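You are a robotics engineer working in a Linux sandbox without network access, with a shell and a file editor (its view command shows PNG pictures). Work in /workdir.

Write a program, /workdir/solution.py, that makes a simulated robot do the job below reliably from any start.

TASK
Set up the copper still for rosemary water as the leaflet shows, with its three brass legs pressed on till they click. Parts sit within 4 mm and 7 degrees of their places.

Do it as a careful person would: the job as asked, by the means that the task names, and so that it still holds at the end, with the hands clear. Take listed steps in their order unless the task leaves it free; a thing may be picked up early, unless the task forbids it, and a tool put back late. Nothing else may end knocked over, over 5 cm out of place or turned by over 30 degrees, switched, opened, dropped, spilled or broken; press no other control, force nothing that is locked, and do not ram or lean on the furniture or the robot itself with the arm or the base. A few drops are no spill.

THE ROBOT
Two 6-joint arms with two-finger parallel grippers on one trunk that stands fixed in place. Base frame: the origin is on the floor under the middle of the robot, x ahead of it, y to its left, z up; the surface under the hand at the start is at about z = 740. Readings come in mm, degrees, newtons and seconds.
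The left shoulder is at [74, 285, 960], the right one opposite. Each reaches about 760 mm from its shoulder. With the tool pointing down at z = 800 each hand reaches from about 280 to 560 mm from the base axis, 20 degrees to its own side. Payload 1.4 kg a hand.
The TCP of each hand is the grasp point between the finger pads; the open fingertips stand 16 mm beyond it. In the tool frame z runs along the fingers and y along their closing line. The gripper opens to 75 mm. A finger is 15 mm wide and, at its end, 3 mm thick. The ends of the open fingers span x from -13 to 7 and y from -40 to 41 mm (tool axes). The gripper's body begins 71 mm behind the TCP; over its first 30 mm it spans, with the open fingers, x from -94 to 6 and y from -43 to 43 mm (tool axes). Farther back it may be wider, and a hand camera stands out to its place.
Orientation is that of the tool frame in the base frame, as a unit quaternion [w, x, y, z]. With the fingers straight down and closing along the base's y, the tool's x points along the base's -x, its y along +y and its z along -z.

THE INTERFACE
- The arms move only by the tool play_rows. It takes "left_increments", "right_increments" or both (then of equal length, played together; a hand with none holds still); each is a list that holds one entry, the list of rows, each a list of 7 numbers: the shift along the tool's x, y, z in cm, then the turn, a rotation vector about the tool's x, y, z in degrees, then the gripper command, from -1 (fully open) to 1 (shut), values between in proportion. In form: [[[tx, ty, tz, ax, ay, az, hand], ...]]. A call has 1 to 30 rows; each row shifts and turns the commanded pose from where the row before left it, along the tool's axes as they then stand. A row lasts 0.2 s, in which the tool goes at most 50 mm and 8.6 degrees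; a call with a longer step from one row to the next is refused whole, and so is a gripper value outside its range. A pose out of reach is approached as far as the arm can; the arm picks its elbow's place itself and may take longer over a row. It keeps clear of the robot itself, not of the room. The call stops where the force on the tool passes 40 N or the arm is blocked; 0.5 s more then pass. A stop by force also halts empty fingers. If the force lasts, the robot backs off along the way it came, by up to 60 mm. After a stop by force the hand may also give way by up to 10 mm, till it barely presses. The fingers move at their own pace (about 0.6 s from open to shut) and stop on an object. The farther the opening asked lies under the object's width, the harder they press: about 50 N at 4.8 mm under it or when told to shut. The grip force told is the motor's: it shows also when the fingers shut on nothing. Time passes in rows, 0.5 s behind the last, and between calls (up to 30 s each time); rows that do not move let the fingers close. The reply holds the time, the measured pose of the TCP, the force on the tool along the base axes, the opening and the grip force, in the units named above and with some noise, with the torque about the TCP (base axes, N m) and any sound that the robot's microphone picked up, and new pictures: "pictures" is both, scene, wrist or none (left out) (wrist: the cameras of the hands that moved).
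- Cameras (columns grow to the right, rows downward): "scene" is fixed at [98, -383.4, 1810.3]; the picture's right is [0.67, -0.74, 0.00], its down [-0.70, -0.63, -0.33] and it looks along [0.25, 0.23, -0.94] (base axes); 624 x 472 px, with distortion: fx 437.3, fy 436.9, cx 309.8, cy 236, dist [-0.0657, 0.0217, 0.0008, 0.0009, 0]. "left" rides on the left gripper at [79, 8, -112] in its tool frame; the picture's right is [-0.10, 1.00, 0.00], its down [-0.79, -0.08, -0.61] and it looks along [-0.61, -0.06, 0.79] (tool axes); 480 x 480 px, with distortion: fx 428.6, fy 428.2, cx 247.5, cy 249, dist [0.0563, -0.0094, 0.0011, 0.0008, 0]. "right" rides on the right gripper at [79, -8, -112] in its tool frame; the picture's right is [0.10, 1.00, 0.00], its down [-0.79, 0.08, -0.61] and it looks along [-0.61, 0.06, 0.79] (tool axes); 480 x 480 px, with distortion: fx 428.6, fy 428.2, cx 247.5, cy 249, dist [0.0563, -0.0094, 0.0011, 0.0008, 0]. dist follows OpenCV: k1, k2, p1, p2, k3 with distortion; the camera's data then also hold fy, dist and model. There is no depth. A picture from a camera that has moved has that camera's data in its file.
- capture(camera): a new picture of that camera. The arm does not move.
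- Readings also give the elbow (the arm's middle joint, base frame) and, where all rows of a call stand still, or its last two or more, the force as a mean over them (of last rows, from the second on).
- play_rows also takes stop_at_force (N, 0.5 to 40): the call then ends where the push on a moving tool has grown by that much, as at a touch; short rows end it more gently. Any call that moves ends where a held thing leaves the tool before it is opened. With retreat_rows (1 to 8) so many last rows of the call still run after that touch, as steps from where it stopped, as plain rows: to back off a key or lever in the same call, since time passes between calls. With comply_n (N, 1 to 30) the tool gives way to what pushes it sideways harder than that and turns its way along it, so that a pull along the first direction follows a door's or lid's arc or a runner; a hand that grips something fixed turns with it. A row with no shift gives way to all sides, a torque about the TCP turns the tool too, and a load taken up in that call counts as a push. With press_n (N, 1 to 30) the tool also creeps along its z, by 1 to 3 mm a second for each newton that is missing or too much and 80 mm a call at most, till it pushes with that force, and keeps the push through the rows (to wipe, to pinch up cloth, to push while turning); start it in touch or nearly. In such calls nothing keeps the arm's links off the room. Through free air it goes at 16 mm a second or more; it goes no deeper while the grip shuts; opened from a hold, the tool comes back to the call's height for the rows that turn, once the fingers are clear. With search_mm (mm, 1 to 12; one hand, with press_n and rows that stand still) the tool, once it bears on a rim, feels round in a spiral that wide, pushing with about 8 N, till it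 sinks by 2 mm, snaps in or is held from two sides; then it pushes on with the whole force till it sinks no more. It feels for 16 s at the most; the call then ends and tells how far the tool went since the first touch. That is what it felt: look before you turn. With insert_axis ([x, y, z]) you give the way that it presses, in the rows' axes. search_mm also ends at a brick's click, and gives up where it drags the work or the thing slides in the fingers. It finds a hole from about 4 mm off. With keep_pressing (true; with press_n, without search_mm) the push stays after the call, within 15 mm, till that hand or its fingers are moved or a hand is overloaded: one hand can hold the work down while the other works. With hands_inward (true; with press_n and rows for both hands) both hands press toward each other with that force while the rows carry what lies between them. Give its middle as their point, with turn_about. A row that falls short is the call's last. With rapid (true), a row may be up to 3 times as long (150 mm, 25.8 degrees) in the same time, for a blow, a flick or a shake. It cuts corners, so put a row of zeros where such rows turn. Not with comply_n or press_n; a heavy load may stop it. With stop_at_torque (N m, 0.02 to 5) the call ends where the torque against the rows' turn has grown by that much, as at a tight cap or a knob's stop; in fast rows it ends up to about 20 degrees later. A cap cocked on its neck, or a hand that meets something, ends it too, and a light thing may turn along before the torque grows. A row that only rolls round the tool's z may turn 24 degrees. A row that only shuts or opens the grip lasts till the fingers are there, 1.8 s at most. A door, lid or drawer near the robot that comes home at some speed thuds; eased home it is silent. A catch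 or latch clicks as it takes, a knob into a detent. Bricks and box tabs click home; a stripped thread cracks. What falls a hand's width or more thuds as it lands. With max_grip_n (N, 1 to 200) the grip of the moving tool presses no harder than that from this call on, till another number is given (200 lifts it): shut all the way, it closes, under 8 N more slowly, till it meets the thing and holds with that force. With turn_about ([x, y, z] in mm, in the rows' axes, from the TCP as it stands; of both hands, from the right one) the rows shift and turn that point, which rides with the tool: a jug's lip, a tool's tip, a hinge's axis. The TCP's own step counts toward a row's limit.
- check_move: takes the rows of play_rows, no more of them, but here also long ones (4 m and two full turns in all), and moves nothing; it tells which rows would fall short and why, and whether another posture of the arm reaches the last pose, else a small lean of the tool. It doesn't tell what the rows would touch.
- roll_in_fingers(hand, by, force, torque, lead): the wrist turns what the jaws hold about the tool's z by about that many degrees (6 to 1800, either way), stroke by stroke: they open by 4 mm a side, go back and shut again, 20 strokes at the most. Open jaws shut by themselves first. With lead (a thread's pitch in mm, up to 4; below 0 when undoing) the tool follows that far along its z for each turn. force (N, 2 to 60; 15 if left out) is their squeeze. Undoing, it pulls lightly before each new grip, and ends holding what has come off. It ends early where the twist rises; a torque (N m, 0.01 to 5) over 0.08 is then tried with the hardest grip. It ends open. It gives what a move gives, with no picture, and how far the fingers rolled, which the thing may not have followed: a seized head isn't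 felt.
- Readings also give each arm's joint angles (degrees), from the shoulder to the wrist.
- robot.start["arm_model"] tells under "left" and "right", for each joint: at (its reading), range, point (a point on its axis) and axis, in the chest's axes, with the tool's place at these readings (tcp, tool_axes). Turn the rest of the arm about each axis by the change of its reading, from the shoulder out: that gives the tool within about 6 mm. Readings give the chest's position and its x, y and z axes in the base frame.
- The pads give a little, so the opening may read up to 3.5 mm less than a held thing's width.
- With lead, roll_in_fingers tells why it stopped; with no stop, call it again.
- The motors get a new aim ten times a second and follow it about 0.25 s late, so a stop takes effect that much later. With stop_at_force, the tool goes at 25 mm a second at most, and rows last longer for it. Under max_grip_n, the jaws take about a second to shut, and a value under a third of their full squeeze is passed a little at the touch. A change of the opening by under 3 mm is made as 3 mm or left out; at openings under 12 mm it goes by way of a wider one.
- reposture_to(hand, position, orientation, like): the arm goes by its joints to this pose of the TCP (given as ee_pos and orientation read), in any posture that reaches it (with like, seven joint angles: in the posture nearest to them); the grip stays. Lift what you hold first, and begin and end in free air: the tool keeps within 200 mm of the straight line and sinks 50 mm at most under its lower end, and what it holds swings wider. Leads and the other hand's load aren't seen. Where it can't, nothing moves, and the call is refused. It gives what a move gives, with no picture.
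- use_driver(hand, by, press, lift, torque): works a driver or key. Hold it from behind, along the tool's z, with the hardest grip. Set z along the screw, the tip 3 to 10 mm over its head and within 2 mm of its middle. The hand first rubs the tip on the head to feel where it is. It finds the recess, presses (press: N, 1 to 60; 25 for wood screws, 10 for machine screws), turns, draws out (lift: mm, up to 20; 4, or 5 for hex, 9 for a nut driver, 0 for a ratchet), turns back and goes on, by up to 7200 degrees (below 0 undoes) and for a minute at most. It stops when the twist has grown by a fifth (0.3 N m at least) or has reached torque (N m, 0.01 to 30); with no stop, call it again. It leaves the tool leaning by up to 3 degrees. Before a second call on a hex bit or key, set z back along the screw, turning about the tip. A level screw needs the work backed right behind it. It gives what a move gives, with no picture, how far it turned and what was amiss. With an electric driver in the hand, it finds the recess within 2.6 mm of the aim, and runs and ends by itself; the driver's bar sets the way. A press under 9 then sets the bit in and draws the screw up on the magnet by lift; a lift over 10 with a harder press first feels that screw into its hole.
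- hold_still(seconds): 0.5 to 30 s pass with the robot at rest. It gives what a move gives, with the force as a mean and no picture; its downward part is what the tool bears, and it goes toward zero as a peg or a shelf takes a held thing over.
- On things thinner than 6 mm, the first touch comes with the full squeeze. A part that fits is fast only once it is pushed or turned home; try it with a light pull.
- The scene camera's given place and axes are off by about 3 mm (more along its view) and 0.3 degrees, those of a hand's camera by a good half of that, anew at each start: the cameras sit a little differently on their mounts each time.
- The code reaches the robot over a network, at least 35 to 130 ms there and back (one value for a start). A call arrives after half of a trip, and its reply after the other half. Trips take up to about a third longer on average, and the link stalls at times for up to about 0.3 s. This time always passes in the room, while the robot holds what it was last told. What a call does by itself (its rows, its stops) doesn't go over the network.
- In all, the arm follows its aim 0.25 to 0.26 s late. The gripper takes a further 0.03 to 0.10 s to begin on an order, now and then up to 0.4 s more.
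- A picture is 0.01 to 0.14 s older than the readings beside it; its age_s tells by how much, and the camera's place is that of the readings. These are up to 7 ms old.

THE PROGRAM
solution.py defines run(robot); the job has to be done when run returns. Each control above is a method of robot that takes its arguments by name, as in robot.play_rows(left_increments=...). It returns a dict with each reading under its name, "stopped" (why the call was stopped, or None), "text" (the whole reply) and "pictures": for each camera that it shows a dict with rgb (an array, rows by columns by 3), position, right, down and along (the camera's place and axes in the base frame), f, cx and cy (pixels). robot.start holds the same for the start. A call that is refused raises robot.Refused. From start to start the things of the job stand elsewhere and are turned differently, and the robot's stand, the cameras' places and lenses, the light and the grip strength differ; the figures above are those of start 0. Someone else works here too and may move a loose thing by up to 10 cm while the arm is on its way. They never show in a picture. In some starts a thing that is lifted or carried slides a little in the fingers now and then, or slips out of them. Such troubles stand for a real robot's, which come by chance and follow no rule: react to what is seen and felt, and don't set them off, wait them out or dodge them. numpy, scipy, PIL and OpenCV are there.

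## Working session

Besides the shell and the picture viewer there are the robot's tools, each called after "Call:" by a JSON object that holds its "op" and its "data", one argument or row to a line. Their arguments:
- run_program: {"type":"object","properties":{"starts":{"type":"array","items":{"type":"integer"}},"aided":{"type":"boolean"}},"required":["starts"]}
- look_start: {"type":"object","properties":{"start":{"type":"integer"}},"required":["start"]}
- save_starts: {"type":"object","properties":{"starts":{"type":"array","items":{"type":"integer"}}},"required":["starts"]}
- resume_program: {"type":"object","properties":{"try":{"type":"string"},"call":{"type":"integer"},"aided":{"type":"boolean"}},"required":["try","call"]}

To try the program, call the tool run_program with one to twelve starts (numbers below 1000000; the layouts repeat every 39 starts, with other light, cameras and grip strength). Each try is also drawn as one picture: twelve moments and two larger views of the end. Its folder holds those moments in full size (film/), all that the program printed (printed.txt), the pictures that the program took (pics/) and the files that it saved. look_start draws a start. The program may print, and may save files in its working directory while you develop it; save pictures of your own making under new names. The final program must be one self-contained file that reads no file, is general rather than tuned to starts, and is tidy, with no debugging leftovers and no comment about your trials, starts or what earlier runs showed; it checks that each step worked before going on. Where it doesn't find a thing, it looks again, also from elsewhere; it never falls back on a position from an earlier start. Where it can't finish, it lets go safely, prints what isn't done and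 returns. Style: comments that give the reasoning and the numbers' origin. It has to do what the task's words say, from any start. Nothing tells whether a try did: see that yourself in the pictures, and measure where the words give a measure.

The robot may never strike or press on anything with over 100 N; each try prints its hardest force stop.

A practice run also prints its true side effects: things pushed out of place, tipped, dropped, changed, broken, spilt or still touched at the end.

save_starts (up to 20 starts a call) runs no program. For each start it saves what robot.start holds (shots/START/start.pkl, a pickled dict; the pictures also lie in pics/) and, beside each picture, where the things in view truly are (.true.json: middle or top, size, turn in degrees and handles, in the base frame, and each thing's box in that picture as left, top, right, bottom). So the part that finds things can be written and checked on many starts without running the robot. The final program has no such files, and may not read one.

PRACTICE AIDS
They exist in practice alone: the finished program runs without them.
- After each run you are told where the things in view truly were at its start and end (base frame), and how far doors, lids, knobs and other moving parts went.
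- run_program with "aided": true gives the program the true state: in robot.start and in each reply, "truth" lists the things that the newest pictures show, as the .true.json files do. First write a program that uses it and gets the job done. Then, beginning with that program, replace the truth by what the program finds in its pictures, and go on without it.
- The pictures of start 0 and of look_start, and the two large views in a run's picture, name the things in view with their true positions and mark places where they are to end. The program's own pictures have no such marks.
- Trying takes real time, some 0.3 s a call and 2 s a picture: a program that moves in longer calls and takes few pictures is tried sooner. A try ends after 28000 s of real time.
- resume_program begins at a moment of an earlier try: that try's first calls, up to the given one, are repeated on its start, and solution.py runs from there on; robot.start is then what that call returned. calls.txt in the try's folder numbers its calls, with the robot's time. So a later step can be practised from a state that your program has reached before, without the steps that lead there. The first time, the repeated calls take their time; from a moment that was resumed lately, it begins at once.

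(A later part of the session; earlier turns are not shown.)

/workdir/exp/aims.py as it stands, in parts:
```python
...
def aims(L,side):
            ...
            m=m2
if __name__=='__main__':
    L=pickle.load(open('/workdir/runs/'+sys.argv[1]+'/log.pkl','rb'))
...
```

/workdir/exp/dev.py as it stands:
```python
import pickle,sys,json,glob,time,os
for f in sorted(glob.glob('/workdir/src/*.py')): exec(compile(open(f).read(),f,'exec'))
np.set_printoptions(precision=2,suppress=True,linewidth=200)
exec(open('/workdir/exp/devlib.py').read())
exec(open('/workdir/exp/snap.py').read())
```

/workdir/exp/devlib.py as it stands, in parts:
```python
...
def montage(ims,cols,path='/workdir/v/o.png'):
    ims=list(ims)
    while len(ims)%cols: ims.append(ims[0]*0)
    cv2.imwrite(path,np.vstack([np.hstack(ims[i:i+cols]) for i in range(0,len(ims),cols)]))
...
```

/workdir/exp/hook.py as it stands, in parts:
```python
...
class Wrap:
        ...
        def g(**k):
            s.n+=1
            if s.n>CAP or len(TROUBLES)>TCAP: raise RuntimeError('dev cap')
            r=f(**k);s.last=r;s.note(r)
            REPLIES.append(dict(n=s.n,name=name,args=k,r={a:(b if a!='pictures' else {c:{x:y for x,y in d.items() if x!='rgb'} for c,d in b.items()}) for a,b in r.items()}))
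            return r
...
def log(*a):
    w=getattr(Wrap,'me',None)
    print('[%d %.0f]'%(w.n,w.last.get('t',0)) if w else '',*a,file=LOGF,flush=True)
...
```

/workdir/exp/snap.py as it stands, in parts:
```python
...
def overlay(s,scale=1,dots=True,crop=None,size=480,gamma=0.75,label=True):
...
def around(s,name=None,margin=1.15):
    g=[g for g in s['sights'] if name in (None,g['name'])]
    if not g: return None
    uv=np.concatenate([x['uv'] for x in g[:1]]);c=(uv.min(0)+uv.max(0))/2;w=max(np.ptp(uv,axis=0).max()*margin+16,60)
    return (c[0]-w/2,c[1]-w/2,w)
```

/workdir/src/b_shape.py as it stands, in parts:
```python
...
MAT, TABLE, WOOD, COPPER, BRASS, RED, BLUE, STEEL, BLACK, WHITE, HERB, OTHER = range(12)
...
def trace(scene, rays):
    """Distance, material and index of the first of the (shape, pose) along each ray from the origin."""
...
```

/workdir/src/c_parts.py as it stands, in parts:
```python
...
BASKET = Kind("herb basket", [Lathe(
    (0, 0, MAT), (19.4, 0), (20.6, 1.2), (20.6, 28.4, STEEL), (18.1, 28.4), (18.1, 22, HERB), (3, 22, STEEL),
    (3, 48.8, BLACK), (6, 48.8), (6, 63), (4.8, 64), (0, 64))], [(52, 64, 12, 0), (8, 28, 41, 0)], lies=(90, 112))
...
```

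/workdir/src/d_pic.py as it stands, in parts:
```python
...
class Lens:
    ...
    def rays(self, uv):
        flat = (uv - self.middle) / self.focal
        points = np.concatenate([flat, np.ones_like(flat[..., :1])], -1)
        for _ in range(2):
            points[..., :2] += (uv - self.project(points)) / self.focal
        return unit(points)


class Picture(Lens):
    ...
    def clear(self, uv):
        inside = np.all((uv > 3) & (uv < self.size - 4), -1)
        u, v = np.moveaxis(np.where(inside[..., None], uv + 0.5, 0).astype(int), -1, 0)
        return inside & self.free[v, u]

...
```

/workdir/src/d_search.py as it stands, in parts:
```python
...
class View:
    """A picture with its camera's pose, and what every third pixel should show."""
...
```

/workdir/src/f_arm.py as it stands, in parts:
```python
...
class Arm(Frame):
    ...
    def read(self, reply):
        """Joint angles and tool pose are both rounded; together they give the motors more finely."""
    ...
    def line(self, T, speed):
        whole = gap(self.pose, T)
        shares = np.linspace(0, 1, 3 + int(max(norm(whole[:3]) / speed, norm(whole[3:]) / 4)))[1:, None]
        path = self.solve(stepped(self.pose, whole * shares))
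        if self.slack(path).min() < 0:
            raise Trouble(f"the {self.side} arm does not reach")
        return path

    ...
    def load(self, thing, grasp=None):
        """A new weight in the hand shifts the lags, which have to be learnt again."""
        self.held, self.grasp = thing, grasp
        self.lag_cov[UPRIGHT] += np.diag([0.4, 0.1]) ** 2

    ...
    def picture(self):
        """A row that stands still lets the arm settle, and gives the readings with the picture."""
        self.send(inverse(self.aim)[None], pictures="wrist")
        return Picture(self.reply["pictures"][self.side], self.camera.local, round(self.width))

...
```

Call:
{"op": "run_program", "data": {
  "starts": [15,22],
  "aided": true
}}

```text
start 15: the program ran to its end; ended at 846 s after 501 calls; force stops 0; side effects: st basket is still touched; picture: runs/015_start15/film.png
truly, at the start (base frame, mm): still plinth middle [493.0, -40.0, 764.0], turned -90.0 degrees; copper boiler middle [553.0, 182.0, 783.0], turned -90.0 degrees; red seal middle [438.0, 185.0, 753.0], turned -90.0 degrees; copper column middle [574.0, 353.0, 779.0], turned -179.0 degrees; herb basket middle [346.0, 192.0, 780.0], turned -90.0 degrees; red seal middle [393.0, 290.0, 753.0], turned 164.0 degrees; copper dome middle [490.0, 315.0, 779.0], turned 164.0 degrees; blue bottle middle [323.0, -221.0, 775.0], turned -180.0 degrees; drip cone middle [334.0, -468.0, 756.0], turned -66.0 degrees; cooler cradle middle [589.0, -277.0, 756.0], turned -92.0 degrees; copper cooler middle [616.0, -426.0, 778.0], turned 158.0 degrees; copper coil middle [541.0, -470.0, 787.0], turned 176.0 degrees; arched pipe middle [353.0, -40.0, 785.0], turned -90.0 degrees; dial thermometer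 middle [484.0, -403.0, 763.0], turned 156.0 degrees; brass leg middle [433.0, -230.0, 798.0], turned -90.0 degrees; brass leg middle [433.0, -276.0, 798.0], turned -90.0 degrees
truly, at the end (base frame, mm): still plinth middle [493.0, -40.0, 764.0], turned -90.0 degrees; copper boiler middle [493.0, 28.0, 803.0], turned -100.0 degrees; red seal middle [438.0, 185.0, 753.0], turned -90.0 degrees; copper column middle [492.0, 27.0, 860.0], turned 152.0 degrees; herb basket middle [492.0, 28.0, 943.0], turned -93.0 degrees; red seal middle [493.0, 27.0, 835.0], turned 129.0 degrees; copper dome middle [490.0, 315.0, 779.0], turned 164.0 degrees; blue bottle middle [494.0, -105.0, 795.0], turned -169.0 degrees; drip cone middle [493.0, -106.0, 827.0], turned -6.0 degrees; cooler cradle middle [589.0, -277.0, 756.0], turned -92.0 degrees; copper cooler middle [616.0, -426.0, 778.0], turned 157.0 degrees; copper coil middle [541.0, -470.0, 787.0], turned 176.0 degrees; arched pipe middle [353.0, -40.0, 785.0], turned -90.0 degrees; dial thermometer middle [484.0, -403.0, 763.0], turned 156.0 degrees; brass leg middle [433.0, -230.0, 798.0], turned -90.0 degrees; brass leg middle [433.0, -276.0, 798.0], turned -90.0 degrees
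[387] herb basket the herb basket is not where it was
[405] herb basket the herb basket is not where it was
[420] herb basket the herb basket is not where it was
[438] herb basket the herb basket is not where it was
[453] herb basket the herb basket is not where it was
[481] herb basket the herb basket is not where it was
[501] herb basket the herb basket is not where it was
FAILED herb basket RuntimeError('dev cap')

start 22: the program ran to its end; ended at 1337 s after 875 calls; force stops 0; side effects: st basket is still touched; picture: runs/015_start22/film.png
truly, at the start (base frame, mm): still plinth middle [393.0, -90.0, 764.0], turned -90.0 degrees; copper boiler middle [453.0, 132.0, 783.0], turned -90.0 degrees; red seal middle [338.0, 135.0, 753.0], turned -90.0 degrees; copper column middle [490.0, 300.0, 779.0], turned 156.0 degrees; herb basket middle [246.0, 142.0, 780.0], turned -90.0 degrees; red seal middle [256.0, 282.0, 753.0], turned -99.0 degrees; copper dome middle [389.0, 238.0, 779.0], turned -152.0 degrees; blue bottle middle [207.0, -129.0, 775.0], turned 116.0 degrees; drip cone middle [304.0, -444.0, 764.0], turned -131.0 degrees; cooler cradle middle [450.0, -322.0, 756.0], turned -90.0 degrees; copper cooler middle [481.0, -464.0, 778.0], turned 131.0 degrees; copper coil middle [223.0, -516.0, 787.0], turned -97.0 degrees; arched pipe middle [253.0, -90.0, 785.0], turned -90.0 degrees; dial thermometer middle [345.0, -523.0, 755.0], turned 81.0 degrees; brass leg middle [333.0, -280.0, 798.0], turned -90.0 degrees; brass leg middle [333.0, -326.0, 798.0], turned -90.0 degrees
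truly, at the end (base frame, mm): still plinth middle [393.0, -90.0, 764.0], turned -90.0 degrees; copper boiler middle [394.0, -23.0, 803.0], turned -108.0 degrees; red seal middle [394.0, -23.0, 835.0], turned -108.0 degrees; copper column middle [394.0, -23.0, 860.0], turned 107.0 degrees; herb basket middle [393.0, -23.0, 941.0], turned -123.0 degrees; red seal middle [256.0, 282.0, 753.0], turned -99.0 degrees; copper dome middle [389.0, 238.0, 779.0], turned -152.0 degrees; blue bottle middle [394.0, -157.0, 795.0], turned 177.0 degrees; drip cone middle [394.0, -157.0, 827.0], turned -66.0 degrees; cooler cradle middle [450.0, -322.0, 756.0], turned -90.0 degrees; copper cooler middle [481.0, -464.0, 778.0], turned 131.0 degrees; copper coil middle [223.0, -516.0, 787.0], turned -97.0 degrees; arched pipe middle [253.0, -90.0, 785.0], turned -90.0 degrees; brass leg middle [333.0, -280.0, 798.0], turned -90.0 degrees; still kit board middle [358.0, -90.0, 754.0], turned -90.0 degrees; still leaflet middle [677.0, -154.0, 873.0], turned -95.0 degrees
[208] bottle the bottle is not where it was
[715] column the column does not go in
[806] herb basket the herb basket is not where it was
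[824] herb basket the herb basket is not where it was
[842] herb basket the herb basket is not where it was
[857] herb basket the herb basket is not where it was
[875] herb basket the herb basket is not where it was
FAILED herb basket RuntimeError('dev cap')
```

```bash
cd /workdir; cat > exp/lg.sh <<'E'
#!/bin/bash
# run from to [regex to keep] 
awk -F'[][ ]' -v a=$2 -v b=$3 '$2>=a && $2<=b' /workdir/runs/$1/log.txt | grep -E "${4:-.}" | sed -E 's/^\[([0-9]+) [0-9]+\]/\1/; s/ +/ /g; s/\[ /[/g; s/ \]/]/g' | cut -c1-${5:-170}
E
chmod +x exp/lg.sh; exp/lg.sh 015_start15 0 390 'plan|hover|down|seen|rele|TROU|see . herb'; echo; exp/lg.sh 015_start22 190 215 '.'; exp/lg.sh 015_start22 215 800 'plan|hover|down|seen|rele|TROU'
```

```text
119 plan boiler 4.15 left 20 50 23 False [553.95 185.12 781.46]
154 hover boiler [-0.54 -0.04 -0.] -0.43 0.32 [1.3 12.22 0.83] [1, 2, 3]
156 down -2 [0.4 -0.01 0.28] [0.4 0.28 0.41] [2.1 -1. 2.]
158 seen [0.37 -0.16 0.42] [0.4 0.42 0.38]
161 released boiler [0.66 -0.2 0.34]
161 plan bottle 4.14 right 10 18 1 False [324.91 -219.72 774.22]
190 hover bottle [0.52 0.6 -0.] 0.73 0.24 [0.56 11.49 0.05] [1, 2, 3]
192 down -2 [0.67 0.23 2.57] [0.71 2.57 0.15] [0.1 -0.2 1.2]
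194 seen [0.88 0.69 2.02] [1.12 2.02 0.57]
197 released bottle [0.94 -0.05 0.26]
197 plan lower seal 4.58 left 20 8 1 False [393.14 292.33 752.45]
201 see l herb basket q 0.49 e 0.60 n 163 chi 1 [-0.8 -1.2 0.1 -2.4 0.3 0.]
232 hover lower seal [-0.29 -0.24 -0.] -0.11 0.64 [0.64 12.93 1.07] [2, 3]
234 down -2 [0.56 -0.67 0.94] [0.87 0.94 1.16] [2.1 -0.7 2.]
236 seen [-0.02 -0.77 0.71] [0.77 0.71 1.22]
239 released lower seal [0.75 -0.28 0.22]
239 plan drip cone 4.15 right 10 32 22 False [336.97 -467.02 757.2]
278 hover drip cone [-0.28 -0.39 0.] -0.42 0.48 [0.59 12.88 1.23] [1, 2, 3]
280 down 3 [-0.69 -0.81 1.56] [1.07 1.56 1.22] [1.1 0.1 0.9]
281 down -2 [-0.81 -0.82 -0.09] [1.15 -0.09 1.2] [4.9 2.4 3.6]
283 seen [-0.76 -0.22 0.17] [0.79 0.17 1.2]
286 released drip cone [0.93 0.45 0.33]
286 plan column 4.33 left 20 50 0 False [573.93 355.96 778.89]
319 hover column [1.39 -0.6 0.] 1.5 0.61 [1.31 10.76 0.16] [2, 3]
321 down 4 [0.66 -0.83 9.98] [1.06 9.98 0.81] [3.6 -1.8 3.1]
323 seen [0.7 -1.01 10.66] [1.23 10.66 0.87]
330 hover column [-0.67 0.73 0.] -0.95 0.43 [0.51 13.07 0.09] [2, 3]
332 down 4 [0.83 -0.77 9.71] [1.13 9.71 0.41] [4.5 -2.7 5.1]
334 seen [0.72 -0.88 10.16] [1.14 10.16 0.48]
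341 hover column [0.13 -0.65 0.] 0.45 0.41 [0.69 11.8 0.12] [2, 3]
343 down 4 [0.42 0.48 2.96] [0.39 2.96 0.12] [4.4 -3.3 0.2]
344 down -2 [0.33 0.58 -0.15] [0.52 -0.15 0.12] [3.9 -2.1 3.7]
346 seen [0.33 0.43 0.08] [0.45 0.08 0.05]
349 released column [0.62 -0.93 0.1]
349 plan herb basket 4.43 left 30 12 22 False [345.66 194.44 779.91]
352 see l herb basket q 0.43 e 0.58 n 305 chi 1 [0.6 -0.6 -0.9 -0.1 0. -0.]
352 see l herb basket q 0.44 e 0.60 n 303 chi 0 [0.5 -0.7 -1.8 0.4 1.6 -0.]
355 see l herb basket q 0.50 e 0.60 n 346 chi 1 [0.6 -0.3 -0.1 -0.1 -0.3 -0.]
358 see l herb basket q 0.51 e 0.62 n 353 chi 2 [0.3 -0.1 -0.2 -0.2 -0.2 0.]
361 see l herb basket q 0.49 e 0.64 n 349 chi 1 [0.4 -0.2 0.1 -0.1 -0.1 -0.]
364 see l herb basket q 0.52 e 0.63 n 351 chi 1 [0.5 -0.2 0.2 -0.1 -0.1 0.]
367 see l herb basket q 0.34 e 0.61 n 312 chi 0 [0.3 -0.1 -0.1 0.1 -0.3 0.]
367 see l herb basket q 0.34 e 0.61 n 312 chi 0 [0.3 -0.1 -0.1 0.1 -0.3 0.]
371 see l herb basket q 0.22 e 0.54 n 313 chi 0 [-0.1 -0.1 -0.1 0. 0.1 -0.]
371 see l herb basket q 0.22 e 0.54 n 313 chi 0 [-0. -0.1 -0.1 0.1 0.1 -0.]
374 see r herb basket q 0.05 e 0.46 n 240 chi 3 [-0.8 -1.7 -0.2 -2.2 1.2 0.]
374 see r herb basket q 0.06 e 0.48 n 235 chi 0 [1.9 3.2 0.3 0.7 -0.2 0.]
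377 see r herb basket q 0.06 e 0.52 n 238 chi 1 [0.7 1.1 0.3 0.3 0. 0.]
377 see r herb basket q 0.05 e 0.52 n 238 chi 2 [2.4 4.3 0.7 -1.8 1.4 0.]
385 see l herb basket q 0.21 e 0.54 n 314 chi 0 [-0.1 -0.1 -0.1 0. 0.2 -0.]
385 see l herb basket q 0.22 e 0.54 n 314 chi 0 [-0.1 -0.1 -0. 0.1 0.1 -0.]
386 see r herb basket q 0.08 e 0.57 n 236 chi 4 [0.2 0.6 0. -1.3 0.6 0.]
386 see r herb basket q 0.08 e 0.58 n 232 chi 1 [1.5 2.9 -0.3 -1.5 0.8 -0.]
387 TROUBLE the herb basket is not where it was

192 see l plinth q 0.66 e 0.71 n 245 chi 1 [0. 0.1 0.2 0. -0. 0.]
192 see l boiler q 0.71 e 0.73 n 288 chi 4 [0.6 -0.7 1.2 -0.2 -0. -0.4]
193 see r plinth q 0.50 e 0.63 n 350 chi 2 [0.1 -0. -0.1 -0. -0. -0.]
193 see r boiler q 0.74 e 0.75 n 240 chi 1 [0.1 0.1 -0. -0.1 0. -0.]
193 hover boiler [-0.4 0.8 0.] -0.85 0.64 [1.65 10.23 0.65] [1, 2, 3]
195 down -2 [-0. -1.45 0.09] [1.45 0.09 0.58] [-1.6 2.1 2.6]
196 see l plinth q 0.58 e 0.64 n 247 chi 2 [-0.2 -0.4 -0.4 -0. 0. -0.]
196 see l boiler q 0.73 e 0.74 n 276 chi 0 [-0.1 0.1 -0. 0.2 0.1 -0.2]
197 see r plinth q 0.50 e 0.60 n 328 chi 1 [0.1 -0. -0. -0. -0. -0.]
197 see r boiler q 0.79 e 0.79 n 131 chi 1 [-0. 0.1 0.3 -0. -0.1 0.]
197 seen [0.11 -1.14 0.37] [1.14 0.37 0.44]
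200 see l plinth q 0.72 e 0.75 n 241 chi 1 [0.4 0. 0.3 0. -0. -0.]
200 see l boiler q 0.74 e 0.77 n 328 chi 4 [-1.7 1. -0.6 0.6 0.6 -0.2]
200 released boiler [1.34 -0.16 0.34]
200 plan bottle 4.51 right 10 18 0 False [206.24 -129.29 774.86]
204 see r plinth q 0.65 e 0.75 n 35 chi 3 [-0.2 1. 0.6 0.2 -0. 0.1]
204 see r bottle q 0.78 e 0.80 n 165 chi 0 [-0.4 -0.5 0.6 -0.1 0.4 0.]
204 see r pipe q 0.69 e 0.78 n 375 chi 0 [-0.2 0.8 0.8 0.4 0.3 -0.2]
208 see r bottle q 0.20 e 0.30 n 230 chi 0 [0. 0.2 0.2 0.1 -0.1 -0.]
208 see r bottle q 0.20 e 0.30 n 230 chi 0 [-0.2 0.3 0.8 0.2 -0.4 -0.]
208 TROUBLE the bottle is not where it was
212 see r plinth q 0.19 e 0.53 n 44 chi 1 [-0.3 0.7 0.7 0.1 0.1 -0.]
212 see r plinth q 0.13 e 0.26 n 50 chi 2 [0.2 2. 0. 0. 0. -4.3]
212 see r bottle q 0.68 e 0.69 n 204 chi 3 [1.1 0.1 0.1 0.2 -0.6 -0.]
212 plan bottle 5.44 left 40 18 16 False [206.32 -129.64 775.27]
215 see l bottle q 0.70 e 0.71 n 192 chi 1 [-0.4 0. 0.1 0.1 0.2 -0.]
215 see l pipe q 0.74 e 0.76 n 312 chi 3 [0.2 -0.2 -0. -0.3 -0.2 0.2]
248 hover bottle [-0.31 0.12 0.] -0.28 0.07 [0.35 9.55 0.12] [1, 2, 3]
250 down -2 [0.71 -0.56 0.08] [0.9 0.08 0.19] [0.4 -0.7 3.3]
252 seen [0.26 -0.46 0.02] [0.53 0.02 0.92]
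255 released bottle [0.41 0.47 0.39]
255 plan lower seal 4.55 right 20 8 4 False [336.85 135.28 753.52]
294 hover lower seal [0.19 -0.03 0.] 0.13 0.2 [0.27 10.04 0.52] [1, 2, 3]
296 down -2 [0.07 -0.14 -0.09] [0.15 -0.09 0.48] [0.4 -0.3 5.1]
298 seen [0.37 -0.24 0.19] [0.44 0.19 0.58]
301 released lower seal [0.37 0.17 0.31]
301 plan drip cone 4.14 right 10 32 22 False [304.2 -443.76 765.76]
335 hover drip cone [0.81 0.63 -0.] 1.0 0.57 [0.43 15.25 1.3] [1, 2, 3]
337 down 3 [0.77 -0.55 3.31] [0.95 3.31 1.21] [-0.4 -0.4 2.1]
338 down -2 [1.12 -0.45 -0.07] [1.2 -0.07 1.2] [0.5 0.3 4.6]
340 seen [0.84 -0.09 -0.01] [0.84 -0.01 1.34]
343 released drip cone [0.75 0.14 0.04]
343 plan column 4.12 left 20 50 0 False [488.28 300.08 778.25]
373 hover column [-0.54 0.23 0.] -0.55 1.06 [1.15 14.6 0.22] [1, 2, 3]
392 hover column [-1.91 -0.95 -0.] -0.68 2.09 [2.11 17.38 0.39] [1, 2, 3]
411 hover column [0.3 -3.81 0.] 2.9 2.3 [3.71 13.17 0.77] [1, 2, 3]
424 hover column [-2.95 -0.39 -0.] -1.82 2.6 [3.05 15.39 1.39] [1, 2, 3]
426 down 4 [3.96 4.11 11.31] [5.71 11.31 1.32] [1.8 -3.3 7.4]
428 seen [3.37 4.27 12.06] [5.44 12.06 1.31]
440 hover column [-1.63 -3.13 0.] 1.05 3.19 [3.56 12.07 0.53] [2, 3]
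459 hover column [-3.87 -0.77 0.] -2.2 3.23 [3.55 13.82 0.31] [2, 3]
478 hover column [-2.8 -4.6 0.] 1.26 4.91 [5.14 12.91 0.48] [2, 3]
491 hover column [-2.98 -2.44 0.] -0.39 3.76 [3.8 14.72 0.39] [1, 2, 3]
493 down 4 [7.05 3.09 11.39] [7.7 11.39 0.85] [1.7 -2. 6.7]
495 seen [6.28 3.96 11.67] [7.42 11.67 0.24]
517 hover column [-3.83 -5.31 0.] 1.02 7.19 [8.04 14.46 0.04] [1, 2, 3]
536 hover column [-5.97 -3.59 0.] -1.71 6.89 [7.77 13.6 0.52] [1, 2, 3]
551 hover column [-1.07 -3.75 0.] 1.88 3.77 [4.9 12.14 0.12] [1, 2, 3]
570 hover column [-2.13 -0.78 0.] -0.96 1.79 [2.63 13.44 0.12] [2, 3]
572 down 4 [3.15 5.69 11.12] [7.3 11.12 0.4] [1.9 -2. 6.]
574 seen [2.94 6.28 11.83] [7.73 11.83 0.13]
588 hover column [-2.56 -1.89 0.] -0.49 3.62 [4.75 14.19 0.82] [1, 2, 3]
607 hover column [-5.97 -4.09 0.] -1.36 6.43 [7.83 13.06 0.87] [1, 2, 3]
622 hover column [-1.58 -2.77 0.] 0.82 3.31 [4.45 12.12 0.26] [1, 2, 3]
639 hover column [-0.49 -5.59 0.] 3.58 4.22 [6.15 12.15 0.45] [1, 2, 3]
641 down 4 [6.7 2.88 11.57] [8.42 11.57 0.94] [-0.8 0. 6.5]
643 seen [6.39 3.72 11.87] [8.52 11.87 0.1]
659 hover column [-4.93 -1.62 -0.] -2.36 4.7 [6.51 15.35 0.42] [1, 2, 3]
669 hover column [-3.8 -2.23 0.] -1.14 4.07 [5.62 14.73 0.4] [1, 2, 3]
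688 hover column [-7.55 -10.03 0.] 1.68 12.25 [13.37 12.1 0.61] [1, 2, 3]
707 hover column [-3.07 -2.15 0.] -0.67 3.22 [4.66 12.19 0.51] [2, 3]
709 down 4 [7.09 5.22 10.77] [10.08 10.77 1.15] [2.4 -2.1 6.7]
711 seen [6.96 6.25 11.79] [10.56 11.79 0.33]
715 TROUBLE the column does not go in
732 hover column [0.75 -1.78 -0.] 1.79 0.9 [1.93 16.88 1.56] [1, 2, 3]
749 hover column [-0.21 -0.73 -0.] 0.37 0.12 [0.51 15.87 0.08] [1, 2, 3]
751 down 4 [1.69 -1.01 11.09] [1.97 11.09 0.23] [0.8 -0.4 3.6]
753 seen [1.69 -1.25 11.24] [2.1 11.24 0.27]
760 hover column [-1.35 0.98 -0.] -1.65 0.15 [1.29 17.95 0.21] [1, 2, 3]
764 hover column [-0.15 -0.31 -0.] 0.11 0.29 [0.84 16.99 0.15] [1, 2, 3]
766 down 4 [-0.3 1.14 5.09] [1.18 5.09 0.1] [-0.4 -0.5 0.7]
767 down -2 [0.53 0.43 0.32] [0.69 0.32 0.21] [-1.7 2. -0.5]
769 seen [0.2 -0.07 -0.] [0.21 -0. 0.47]
772 released column [0.31 -0.14 0.34]
772 plan herb basket 4.26 right 20 12 5 False [244.73 142.18 778.72]
```

```bash
cd /workdir && OMP_NUM_THREADS=1 python exp/aims.py 015_start15 left 300 345 | sed -E 's/ +/ /g; s/\[ /[/g; s/ \]/]/g'; echo;  OMP_NUM_THREADS=1 python exp/aims.py 015_start22 left 355 395 | sed -E 's/ +/ /g; s/\[ /[/g; s/ \]/]/g'
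cat > exp/t1.py <<'E'
exec(open('/workdir/exp/dev.py').read())
ims=[]
L=load('015_start15')
for s in L['snaps']:
    if s['n'] in (352,364,371,374,377,386):
        ims.append(overlay(s,crop=around(s,'herb basket',1.3),size=320))
        p=picture(s);g=[g for g in s['sights'] if g['name']=='herb basket'][0]
        _,m,i=trace([(BASKET.shape,g['pose'])],p.rays(View.UV))
        for mat in(MAT,HERB,STEEL):
            c=p.colour[1::3,1::3].reshape(-1,3)[(i==0)&p.clear(View.UV)&(m==mat)]
            if len(c)>20 and mat!=STEEL: print(s['n'],mat,np.percentile(c,[15,50,85],axis=0).T.round(2).tolist())
L=load('015_start22')
for s in L['snaps']:
    if s['n'] in (204,208): ims.append(overlay(s,size=320))
montage(ims,4)
E
OMP_NUM_THREADS=1 python exp/t1.py | sed -E 's/([0-9]\.[0-9]{2})[0-9]+/\1/g'
```

```text
300 6 moved [0.6 -3.8 1. 2.7 0. 0.3] lag [0. -0.99 -0.13 0.84 -0.05 0.28] last [-0.6 0.1 0.4] 66.0
301 8 moved [-0.5 4. -1.6 -2.5 -0. -0.1] lag [-0.39 0.98 -0.93 -0.56 -0. -0.28] last [0.5 -0.2 -0.3] 66.0
303 2 moved [-0.1 0. -0. -0.8 0. -0.2] lag [-0.31 0.94 -0.9 0.2 -0.01 -0.07] last [0. 0. 0.] 49.3
304 9 moved [0. -1.9 -2.7 5.9 -0. 0.] lag [-0.17 -1.18 -1.54 0.44 -0.03 0.02] last [-0.2 -0.4 0.6] 49.3
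306 14 moved [-28.7 -5.3 -15.6 16.8 -2.7 -10.2] lag [-0.09 -1.22 -1.44 0.44 -0.33 -0.13] last [-0.1 -0.4 0.4] 49.3
307 5 moved [-9.8 2. -1.2 1.2 -0.2 1.1] lag [-0.14 0.76 -0.68 0.21 -0.37 0.44] last [0.2 -0.1 0.1] 49.3
308 6 moved [0.1 -0.6 3.8 -3.4 0.1 -0.1] lag [-0.05 -1.29 0.17 -0.93 -0.04 0.23] last [-0.1 0.7 -0.6] 49.3
316 2 moved [0.1 -0.5 1.3 -0.6 0. 0.] lag [-0.07 -0.94 -0.65 -0.35 0. 0.12] last [-0.1 0.3 -1.6] 49.3
317 6 moved [-0. 0.1 4.1 -3.8 -0. -0.] lag [0.04 -0.3 -0.75 -0.35 0.08 0.16] last [0. 0.5 -0.5] 49.3
320 5 moved [-0.1 -0.1 -4.1 4.1 0. 0.] lag [0.07 -0.14 -1.24 0.29 0. 0.13] last [-0. -0.9 0.8] 49.3
321 10 moved [-0. -0.8 6. -6.1 -0. -0.] lag [0.01 0.53 0.01 -1.17 0.05 0.17] last [-0. 0.6 -0.6] 49.3
324 5 moved [0. 0.7 -5.8 5.7 0. 0.] lag [-0.05 1.4 -1.98 1.06 0.02 0.14] last [0.1 -1. 0.9] 49.3
327 2 moved [0. 0.2 -0. -0.1 -0. 0.] lag [-0.02 1.03 -0.67 -0.2 0.06 0.13] last [0. 1.2 -1.4] 49.3
328 6 moved [0.1 -0. 3.3 -3.3 0. -0.] lag [-0.1 -0.2 -0.04 -0.81 0.03 0.16] last [0. 0.5 -0.5] 49.3
331 5 moved [0. -0.1 -2.8 3.2 0. 0.1] lag [-0.01 -0.17 -2.13 1.04 0.03 0.07] last [-0. -0.8 0.7] 49.3
332 8 moved [0. -0.3 4.1 -4.5 -0. -0.1] lag [-0.01 0.02 0.86 -1.67 0.04 0.19] last [0. 0.6 -0.6] 49.3
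335 5 moved [0. 0.2 -4.7 4.8 0. 0.1] lag [-0.01 1.24 -2.02 1.1 0.02 0.08] last [0.1 -1. 1.] 49.3
338 2 moved [0. -0.1 -0.1 0.2 0. -0.] lag [-0. -0.18 -1.21 0.51 0.03 0.14] last [0. -0.1 0.1] 49.3
339 6 moved [0.1 -0. 3.9 -3.8 -0. -0.] lag [-0.05 -0.25 -0.49 -0.5 0.05 0.17] last [0. 0.5 -0.5] 49.3
342 5 moved [-0. -0.1 -3.4 3.6 0. 0.1] lag [0. -0.19 -1.76 0.77 0.03 0.04] last [-0. -0.8 0.8] 49.3
343 9 moved [-0. 0. 5.5 -5.8 -0.1 -0.1] lag [0.01 -0.29 -0.14 -0.81 0.1 0.25] last [0. 0.6 -0.6] 49.3
344 3 moved [0. 0. 0.7 -0.7 -0. 0.] lag [0. -0.27 0.56 -1.55 0.04 0.14] last [0. 0.4 -0.4] 49.3

355 8 moved [-0.1 4.2 -0.7 -3.6 -0. 0.2] lag [0.27 0.48 0.17 -1.14 0.16 0.38] last [0.5 -0.1 -0.4] 66.0
357 2 moved [-0. 0.1 -0.1 -0.7 -0. 0.] lag [0.27 0.41 0.27 -0.39 0.2 0.34] last [0. 0. 0.] 49.5
358 9 moved [0. -3.1 -2. 6.1 -0. 0.] lag [0.17 -1.49 -0.48 0.21 0.13 0.1] last [-0.3 -0.3 0.7] 49.3
360 12 moved [-31.7 -5.5 -13.3 21. 2.5 4.5] lag [0.33 -1.4 -0.56 0.29 0.56 0.54] last [-0.2 -0.4 0.7] 49.3
361 6 moved [-12.2 9. -15.5 3.4 0.1 -1.2] lag [0.16 -0.6 0.93 -0.58 0.12 0.13] last [0.7 -1.3 0.2] 49.3
362 5 moved [0.2 -0.2 3.4 -3.8 0. 0.] lag [0.27 -0.83 1.2 -1.19 0.19 0.29] last [0. 0.5 -0.5] 49.3
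370 2 moved [0.2 -0.1 0.4 0.4 0.1 0.] lag [0.26 -1.76 -0.51 0.25 0.07 0.3] last [-0.1 -1.3 0.2] 49.3
371 5 moved [0.1 0.1 2.7 -3.2 -0. -0.] lag [0.37 -0.04 0.78 -0.77 0.25 0.34] last [0.1 0.4 -0.5] 49.3
374 5 moved [0. -0.5 -2.1 2.9 -0.1 0.] lag [0.41 -1.83 -0.39 -0.04 0.27 0.32] last [-0.1 -0.6 0.7] 49.3
375 3 moved [0.2 -0.1 0.2 -0.4 0. -3.4] lag [0.21 -0.79 0.32 -0.25 0.2 -0.46] last [0. -0. -0.] 49.3
376 4 moved [0.1 -0. 0.3 -0.5 -0. 2.] lag [0.35 -0.88 0.23 -0.23 0.21 0.58] last [-0. 0. -0.] 49.3
377 3 moved [-1.5 0.1 0.1 -0.1 -0. -0.5] lag [-0.06 -0.97 0.51 -0.58 0.2 -0.22] last [0. 0. 0.] 49.3
378 4 moved [1.3 -0.1 0.4 -0.4 0.1 2.4] lag [0.32 -0.84 0.16 -0.34 0.07 0.42] last [0. -0. 0.] 49.3
379 3 moved [0.2 -0. 0.5 -0.4 0.1 -4.3] lag [0.23 -0.85 0.02 -0.28 0.12 -0.48] last [0. -0. 0.] 49.3
380 4 moved [0.1 0.1 0.4 -0.4 0. 2.4] lag [0.37 -0.94 0.17 -0.27 0.19 0.2] last [-0. 0. 0.] 49.3
381 3 moved [-1.5 -0. 0.3 -0.2 0. -0.1] lag [-0.22 -0.86 0.27 -0.52 0.19 -0.24] last [0. 0. -0.] 49.3
382 4 moved [1.1 -0. 0.1 -0.3 -0. 2.2] lag [0.33 -0.88 0.46 -0.41 0.22 0.57] last [0. 0. 0.] 49.3
383 3 moved [0.1 0. 0. -0.1 0. -2.9] lag [0.29 -0.9 0.56 -0.58 0.16 -0.41] last [-0. 0. 0.] 49.3
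384 4 moved [0.1 -0. 0.1 -0.4 0. 2.3] lag [0.36 -0.87 0.45 -0.32 0.2 0.34] last [0. 0. 0.] 49.3
385 3 moved [0.1 -0. 0.2 -0.3 0.1 -3.6] lag [0.35 -0.85 0.34 -0.38 0.13 -0.65] last [0. 0. 0.] 49.3
386 4 moved [0.1 0. 0.2 -0.3 -0.1 2.] lag [0.33 -0.91 0.41 -0.39 0.31 0.36] last [0. 0. 0.] 49.3
387 3 moved [-1.7 0.1 -0.2 0.1 0.1 -0.1] lag [-0.13 -0.97 0.72 -0.8 0.12 -0.15] last [-0. 0. 0.] 49.3
388 4 moved [1.1 -0. 0.1 -0.3 -0.1 2.6] lag [0.41 -0.89 0.45 -0.39 0.27 0.28] last [0. -0. 0.] 49.3
389 4 moved [0.1 -0.2 -2.7 3.7 0.1 0.1] lag [0.28 -1.61 -0.48 0.32 0.07 0.24] last [-0.1 -0.6 0.7] 49.3
390 6 moved [0.2 0. 2.5 -2.9 -0.1 -0.] lag [0.28 0.06 1.1 -1.05 0.25 0.34] last [0.1 0.4 -0.4] 49.3
393 4 moved [0.2 -0.1 -2.6 3.1 0. 0.1] lag [0.26 -1.51 -0.28 0.04 0.17 0.23] last [-0.1 -0.6 0.7] 49.3
394 3 moved [-1.4 0.1 -0. -0.3 -0.1 0.2] lag [-0.02 -0.99 0.57 -0.4 0.32 0.12] last [0. 0. 0.] 49.3
395 4 moved [1.2 -0.1 0.2 -0.1 0.1 0.2] lag [0.39 -0.83 0.39 -0.57 0.08 0.14] last [0. 0. 0.] 49.3
352 0 [[0.57, 0.75, 0.8], [-0.1, -0.08, -0.06], [-0.01, 0.01, 0.03]]
352 10 [[-0.07, 0.27, 0.46], [-0.44, -0.41, -0.26], [0.21, 0.29, 0.35]]
364 0 [[0.74, 0.81, 0.87], [-0.11, -0.09, -0.07], [-0.01, 0.01, 0.02]]
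364 10 [[-0.16, 0.28, 0.51], [-0.45, -0.41, -0.29], [0.19, 0.31, 0.38]]
371 0 [[0.82, 0.95, 0.98], [-0.02, -0.0, 0.02], [0.03, 0.06, 0.09]]
371 10 [[-0.11, 0.32, 0.51], [-0.45, -0.41, -0.29], [0.26, 0.37, 0.45]]
374 0 [[0.58, 0.78, 0.94], [0.02, 0.03, 0.04], [0.02, 0.07, 0.09]]
377 0 [[0.56, 0.76, 0.94], [0.02, 0.03, 0.04], [0.03, 0.07, 0.09]]
386 0 [[0.52, 0.72, 0.91], [0.02, 0.02, 0.04], [0.02, 0.06, 0.08]]
```

View /workdir/v/o.png

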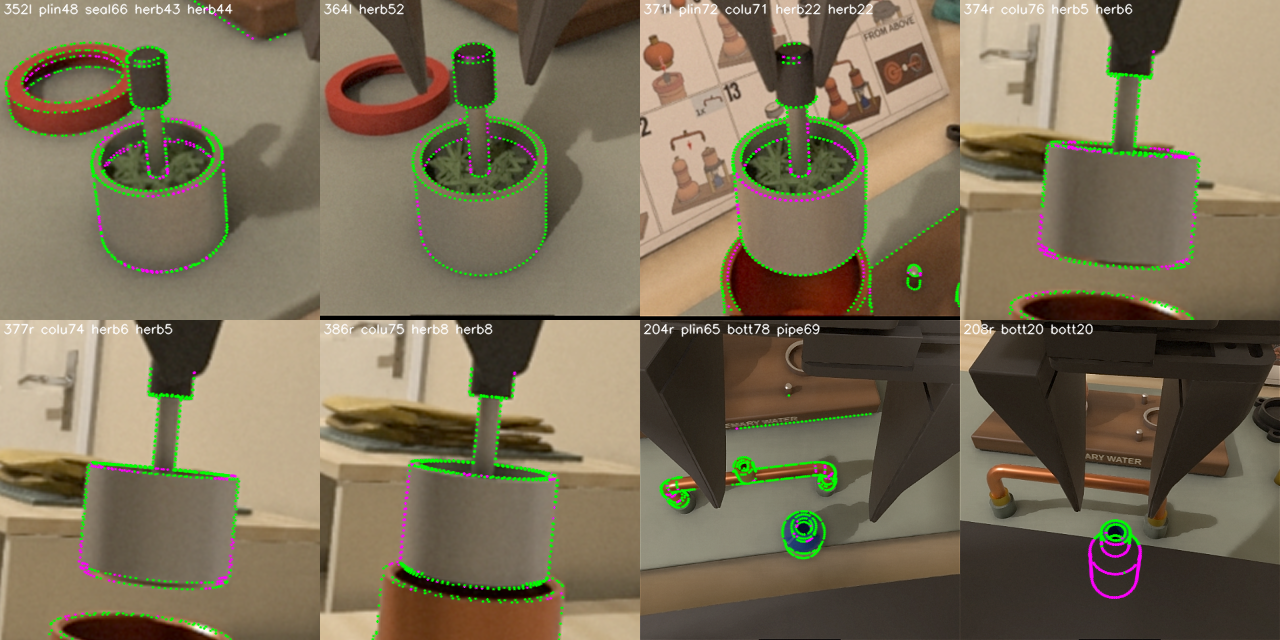

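```bash
cd /workdir && cat > exp/t1.py <<'E'
exec(open('/workdir/exp/aims.py').read().split("if __name__")[0])
L=pickle.load(open('/workdir/runs/015_start22/log.pkl','rb'))
D=[d for d in aims(L,'left') if 330<d[0]<720]
im=np.full((660,1290,3),255,np.uint8)
for j in range(6):
    ox,oy=215+430*(j%3),165+330*(j//3);k=100
    cv2.line(im,(ox-200,oy),(ox+200,oy),(200,200,200));cv2.line(im,(ox,oy-150),(ox,oy+150),(200,200,200));cv2.line(im,(ox-150,oy+150),(ox+150,oy-150),(220,220,220))
    for t in(-1,1): cv2.line(im,(ox+t*k,oy-4),(ox+t*k,oy+4),0)
    cv2.putText(im,'j%d'%(j+1),(ox-200,oy-140),0,0.6,0)
    for n,Q,m,m2,r,a in D:
        x,y=Q[-1,j]-m[j],m2[j]-m[j]
        if abs(x)<2 and abs(y)<1.5:
            const=np.ptp(Q[:,j])<0.02
            c=(200,200,0) if len(Q)==1 else (0,0,255) if const else (0,160,0)
            cv2.circle(im,(int(ox+k*x),int(oy-k*y)),2,c,-1)
cv2.imwrite('/workdir/v/o.png',im)
E
OMP_NUM_THREADS=1 python exp/t1.py
```

```text
(no output)
```

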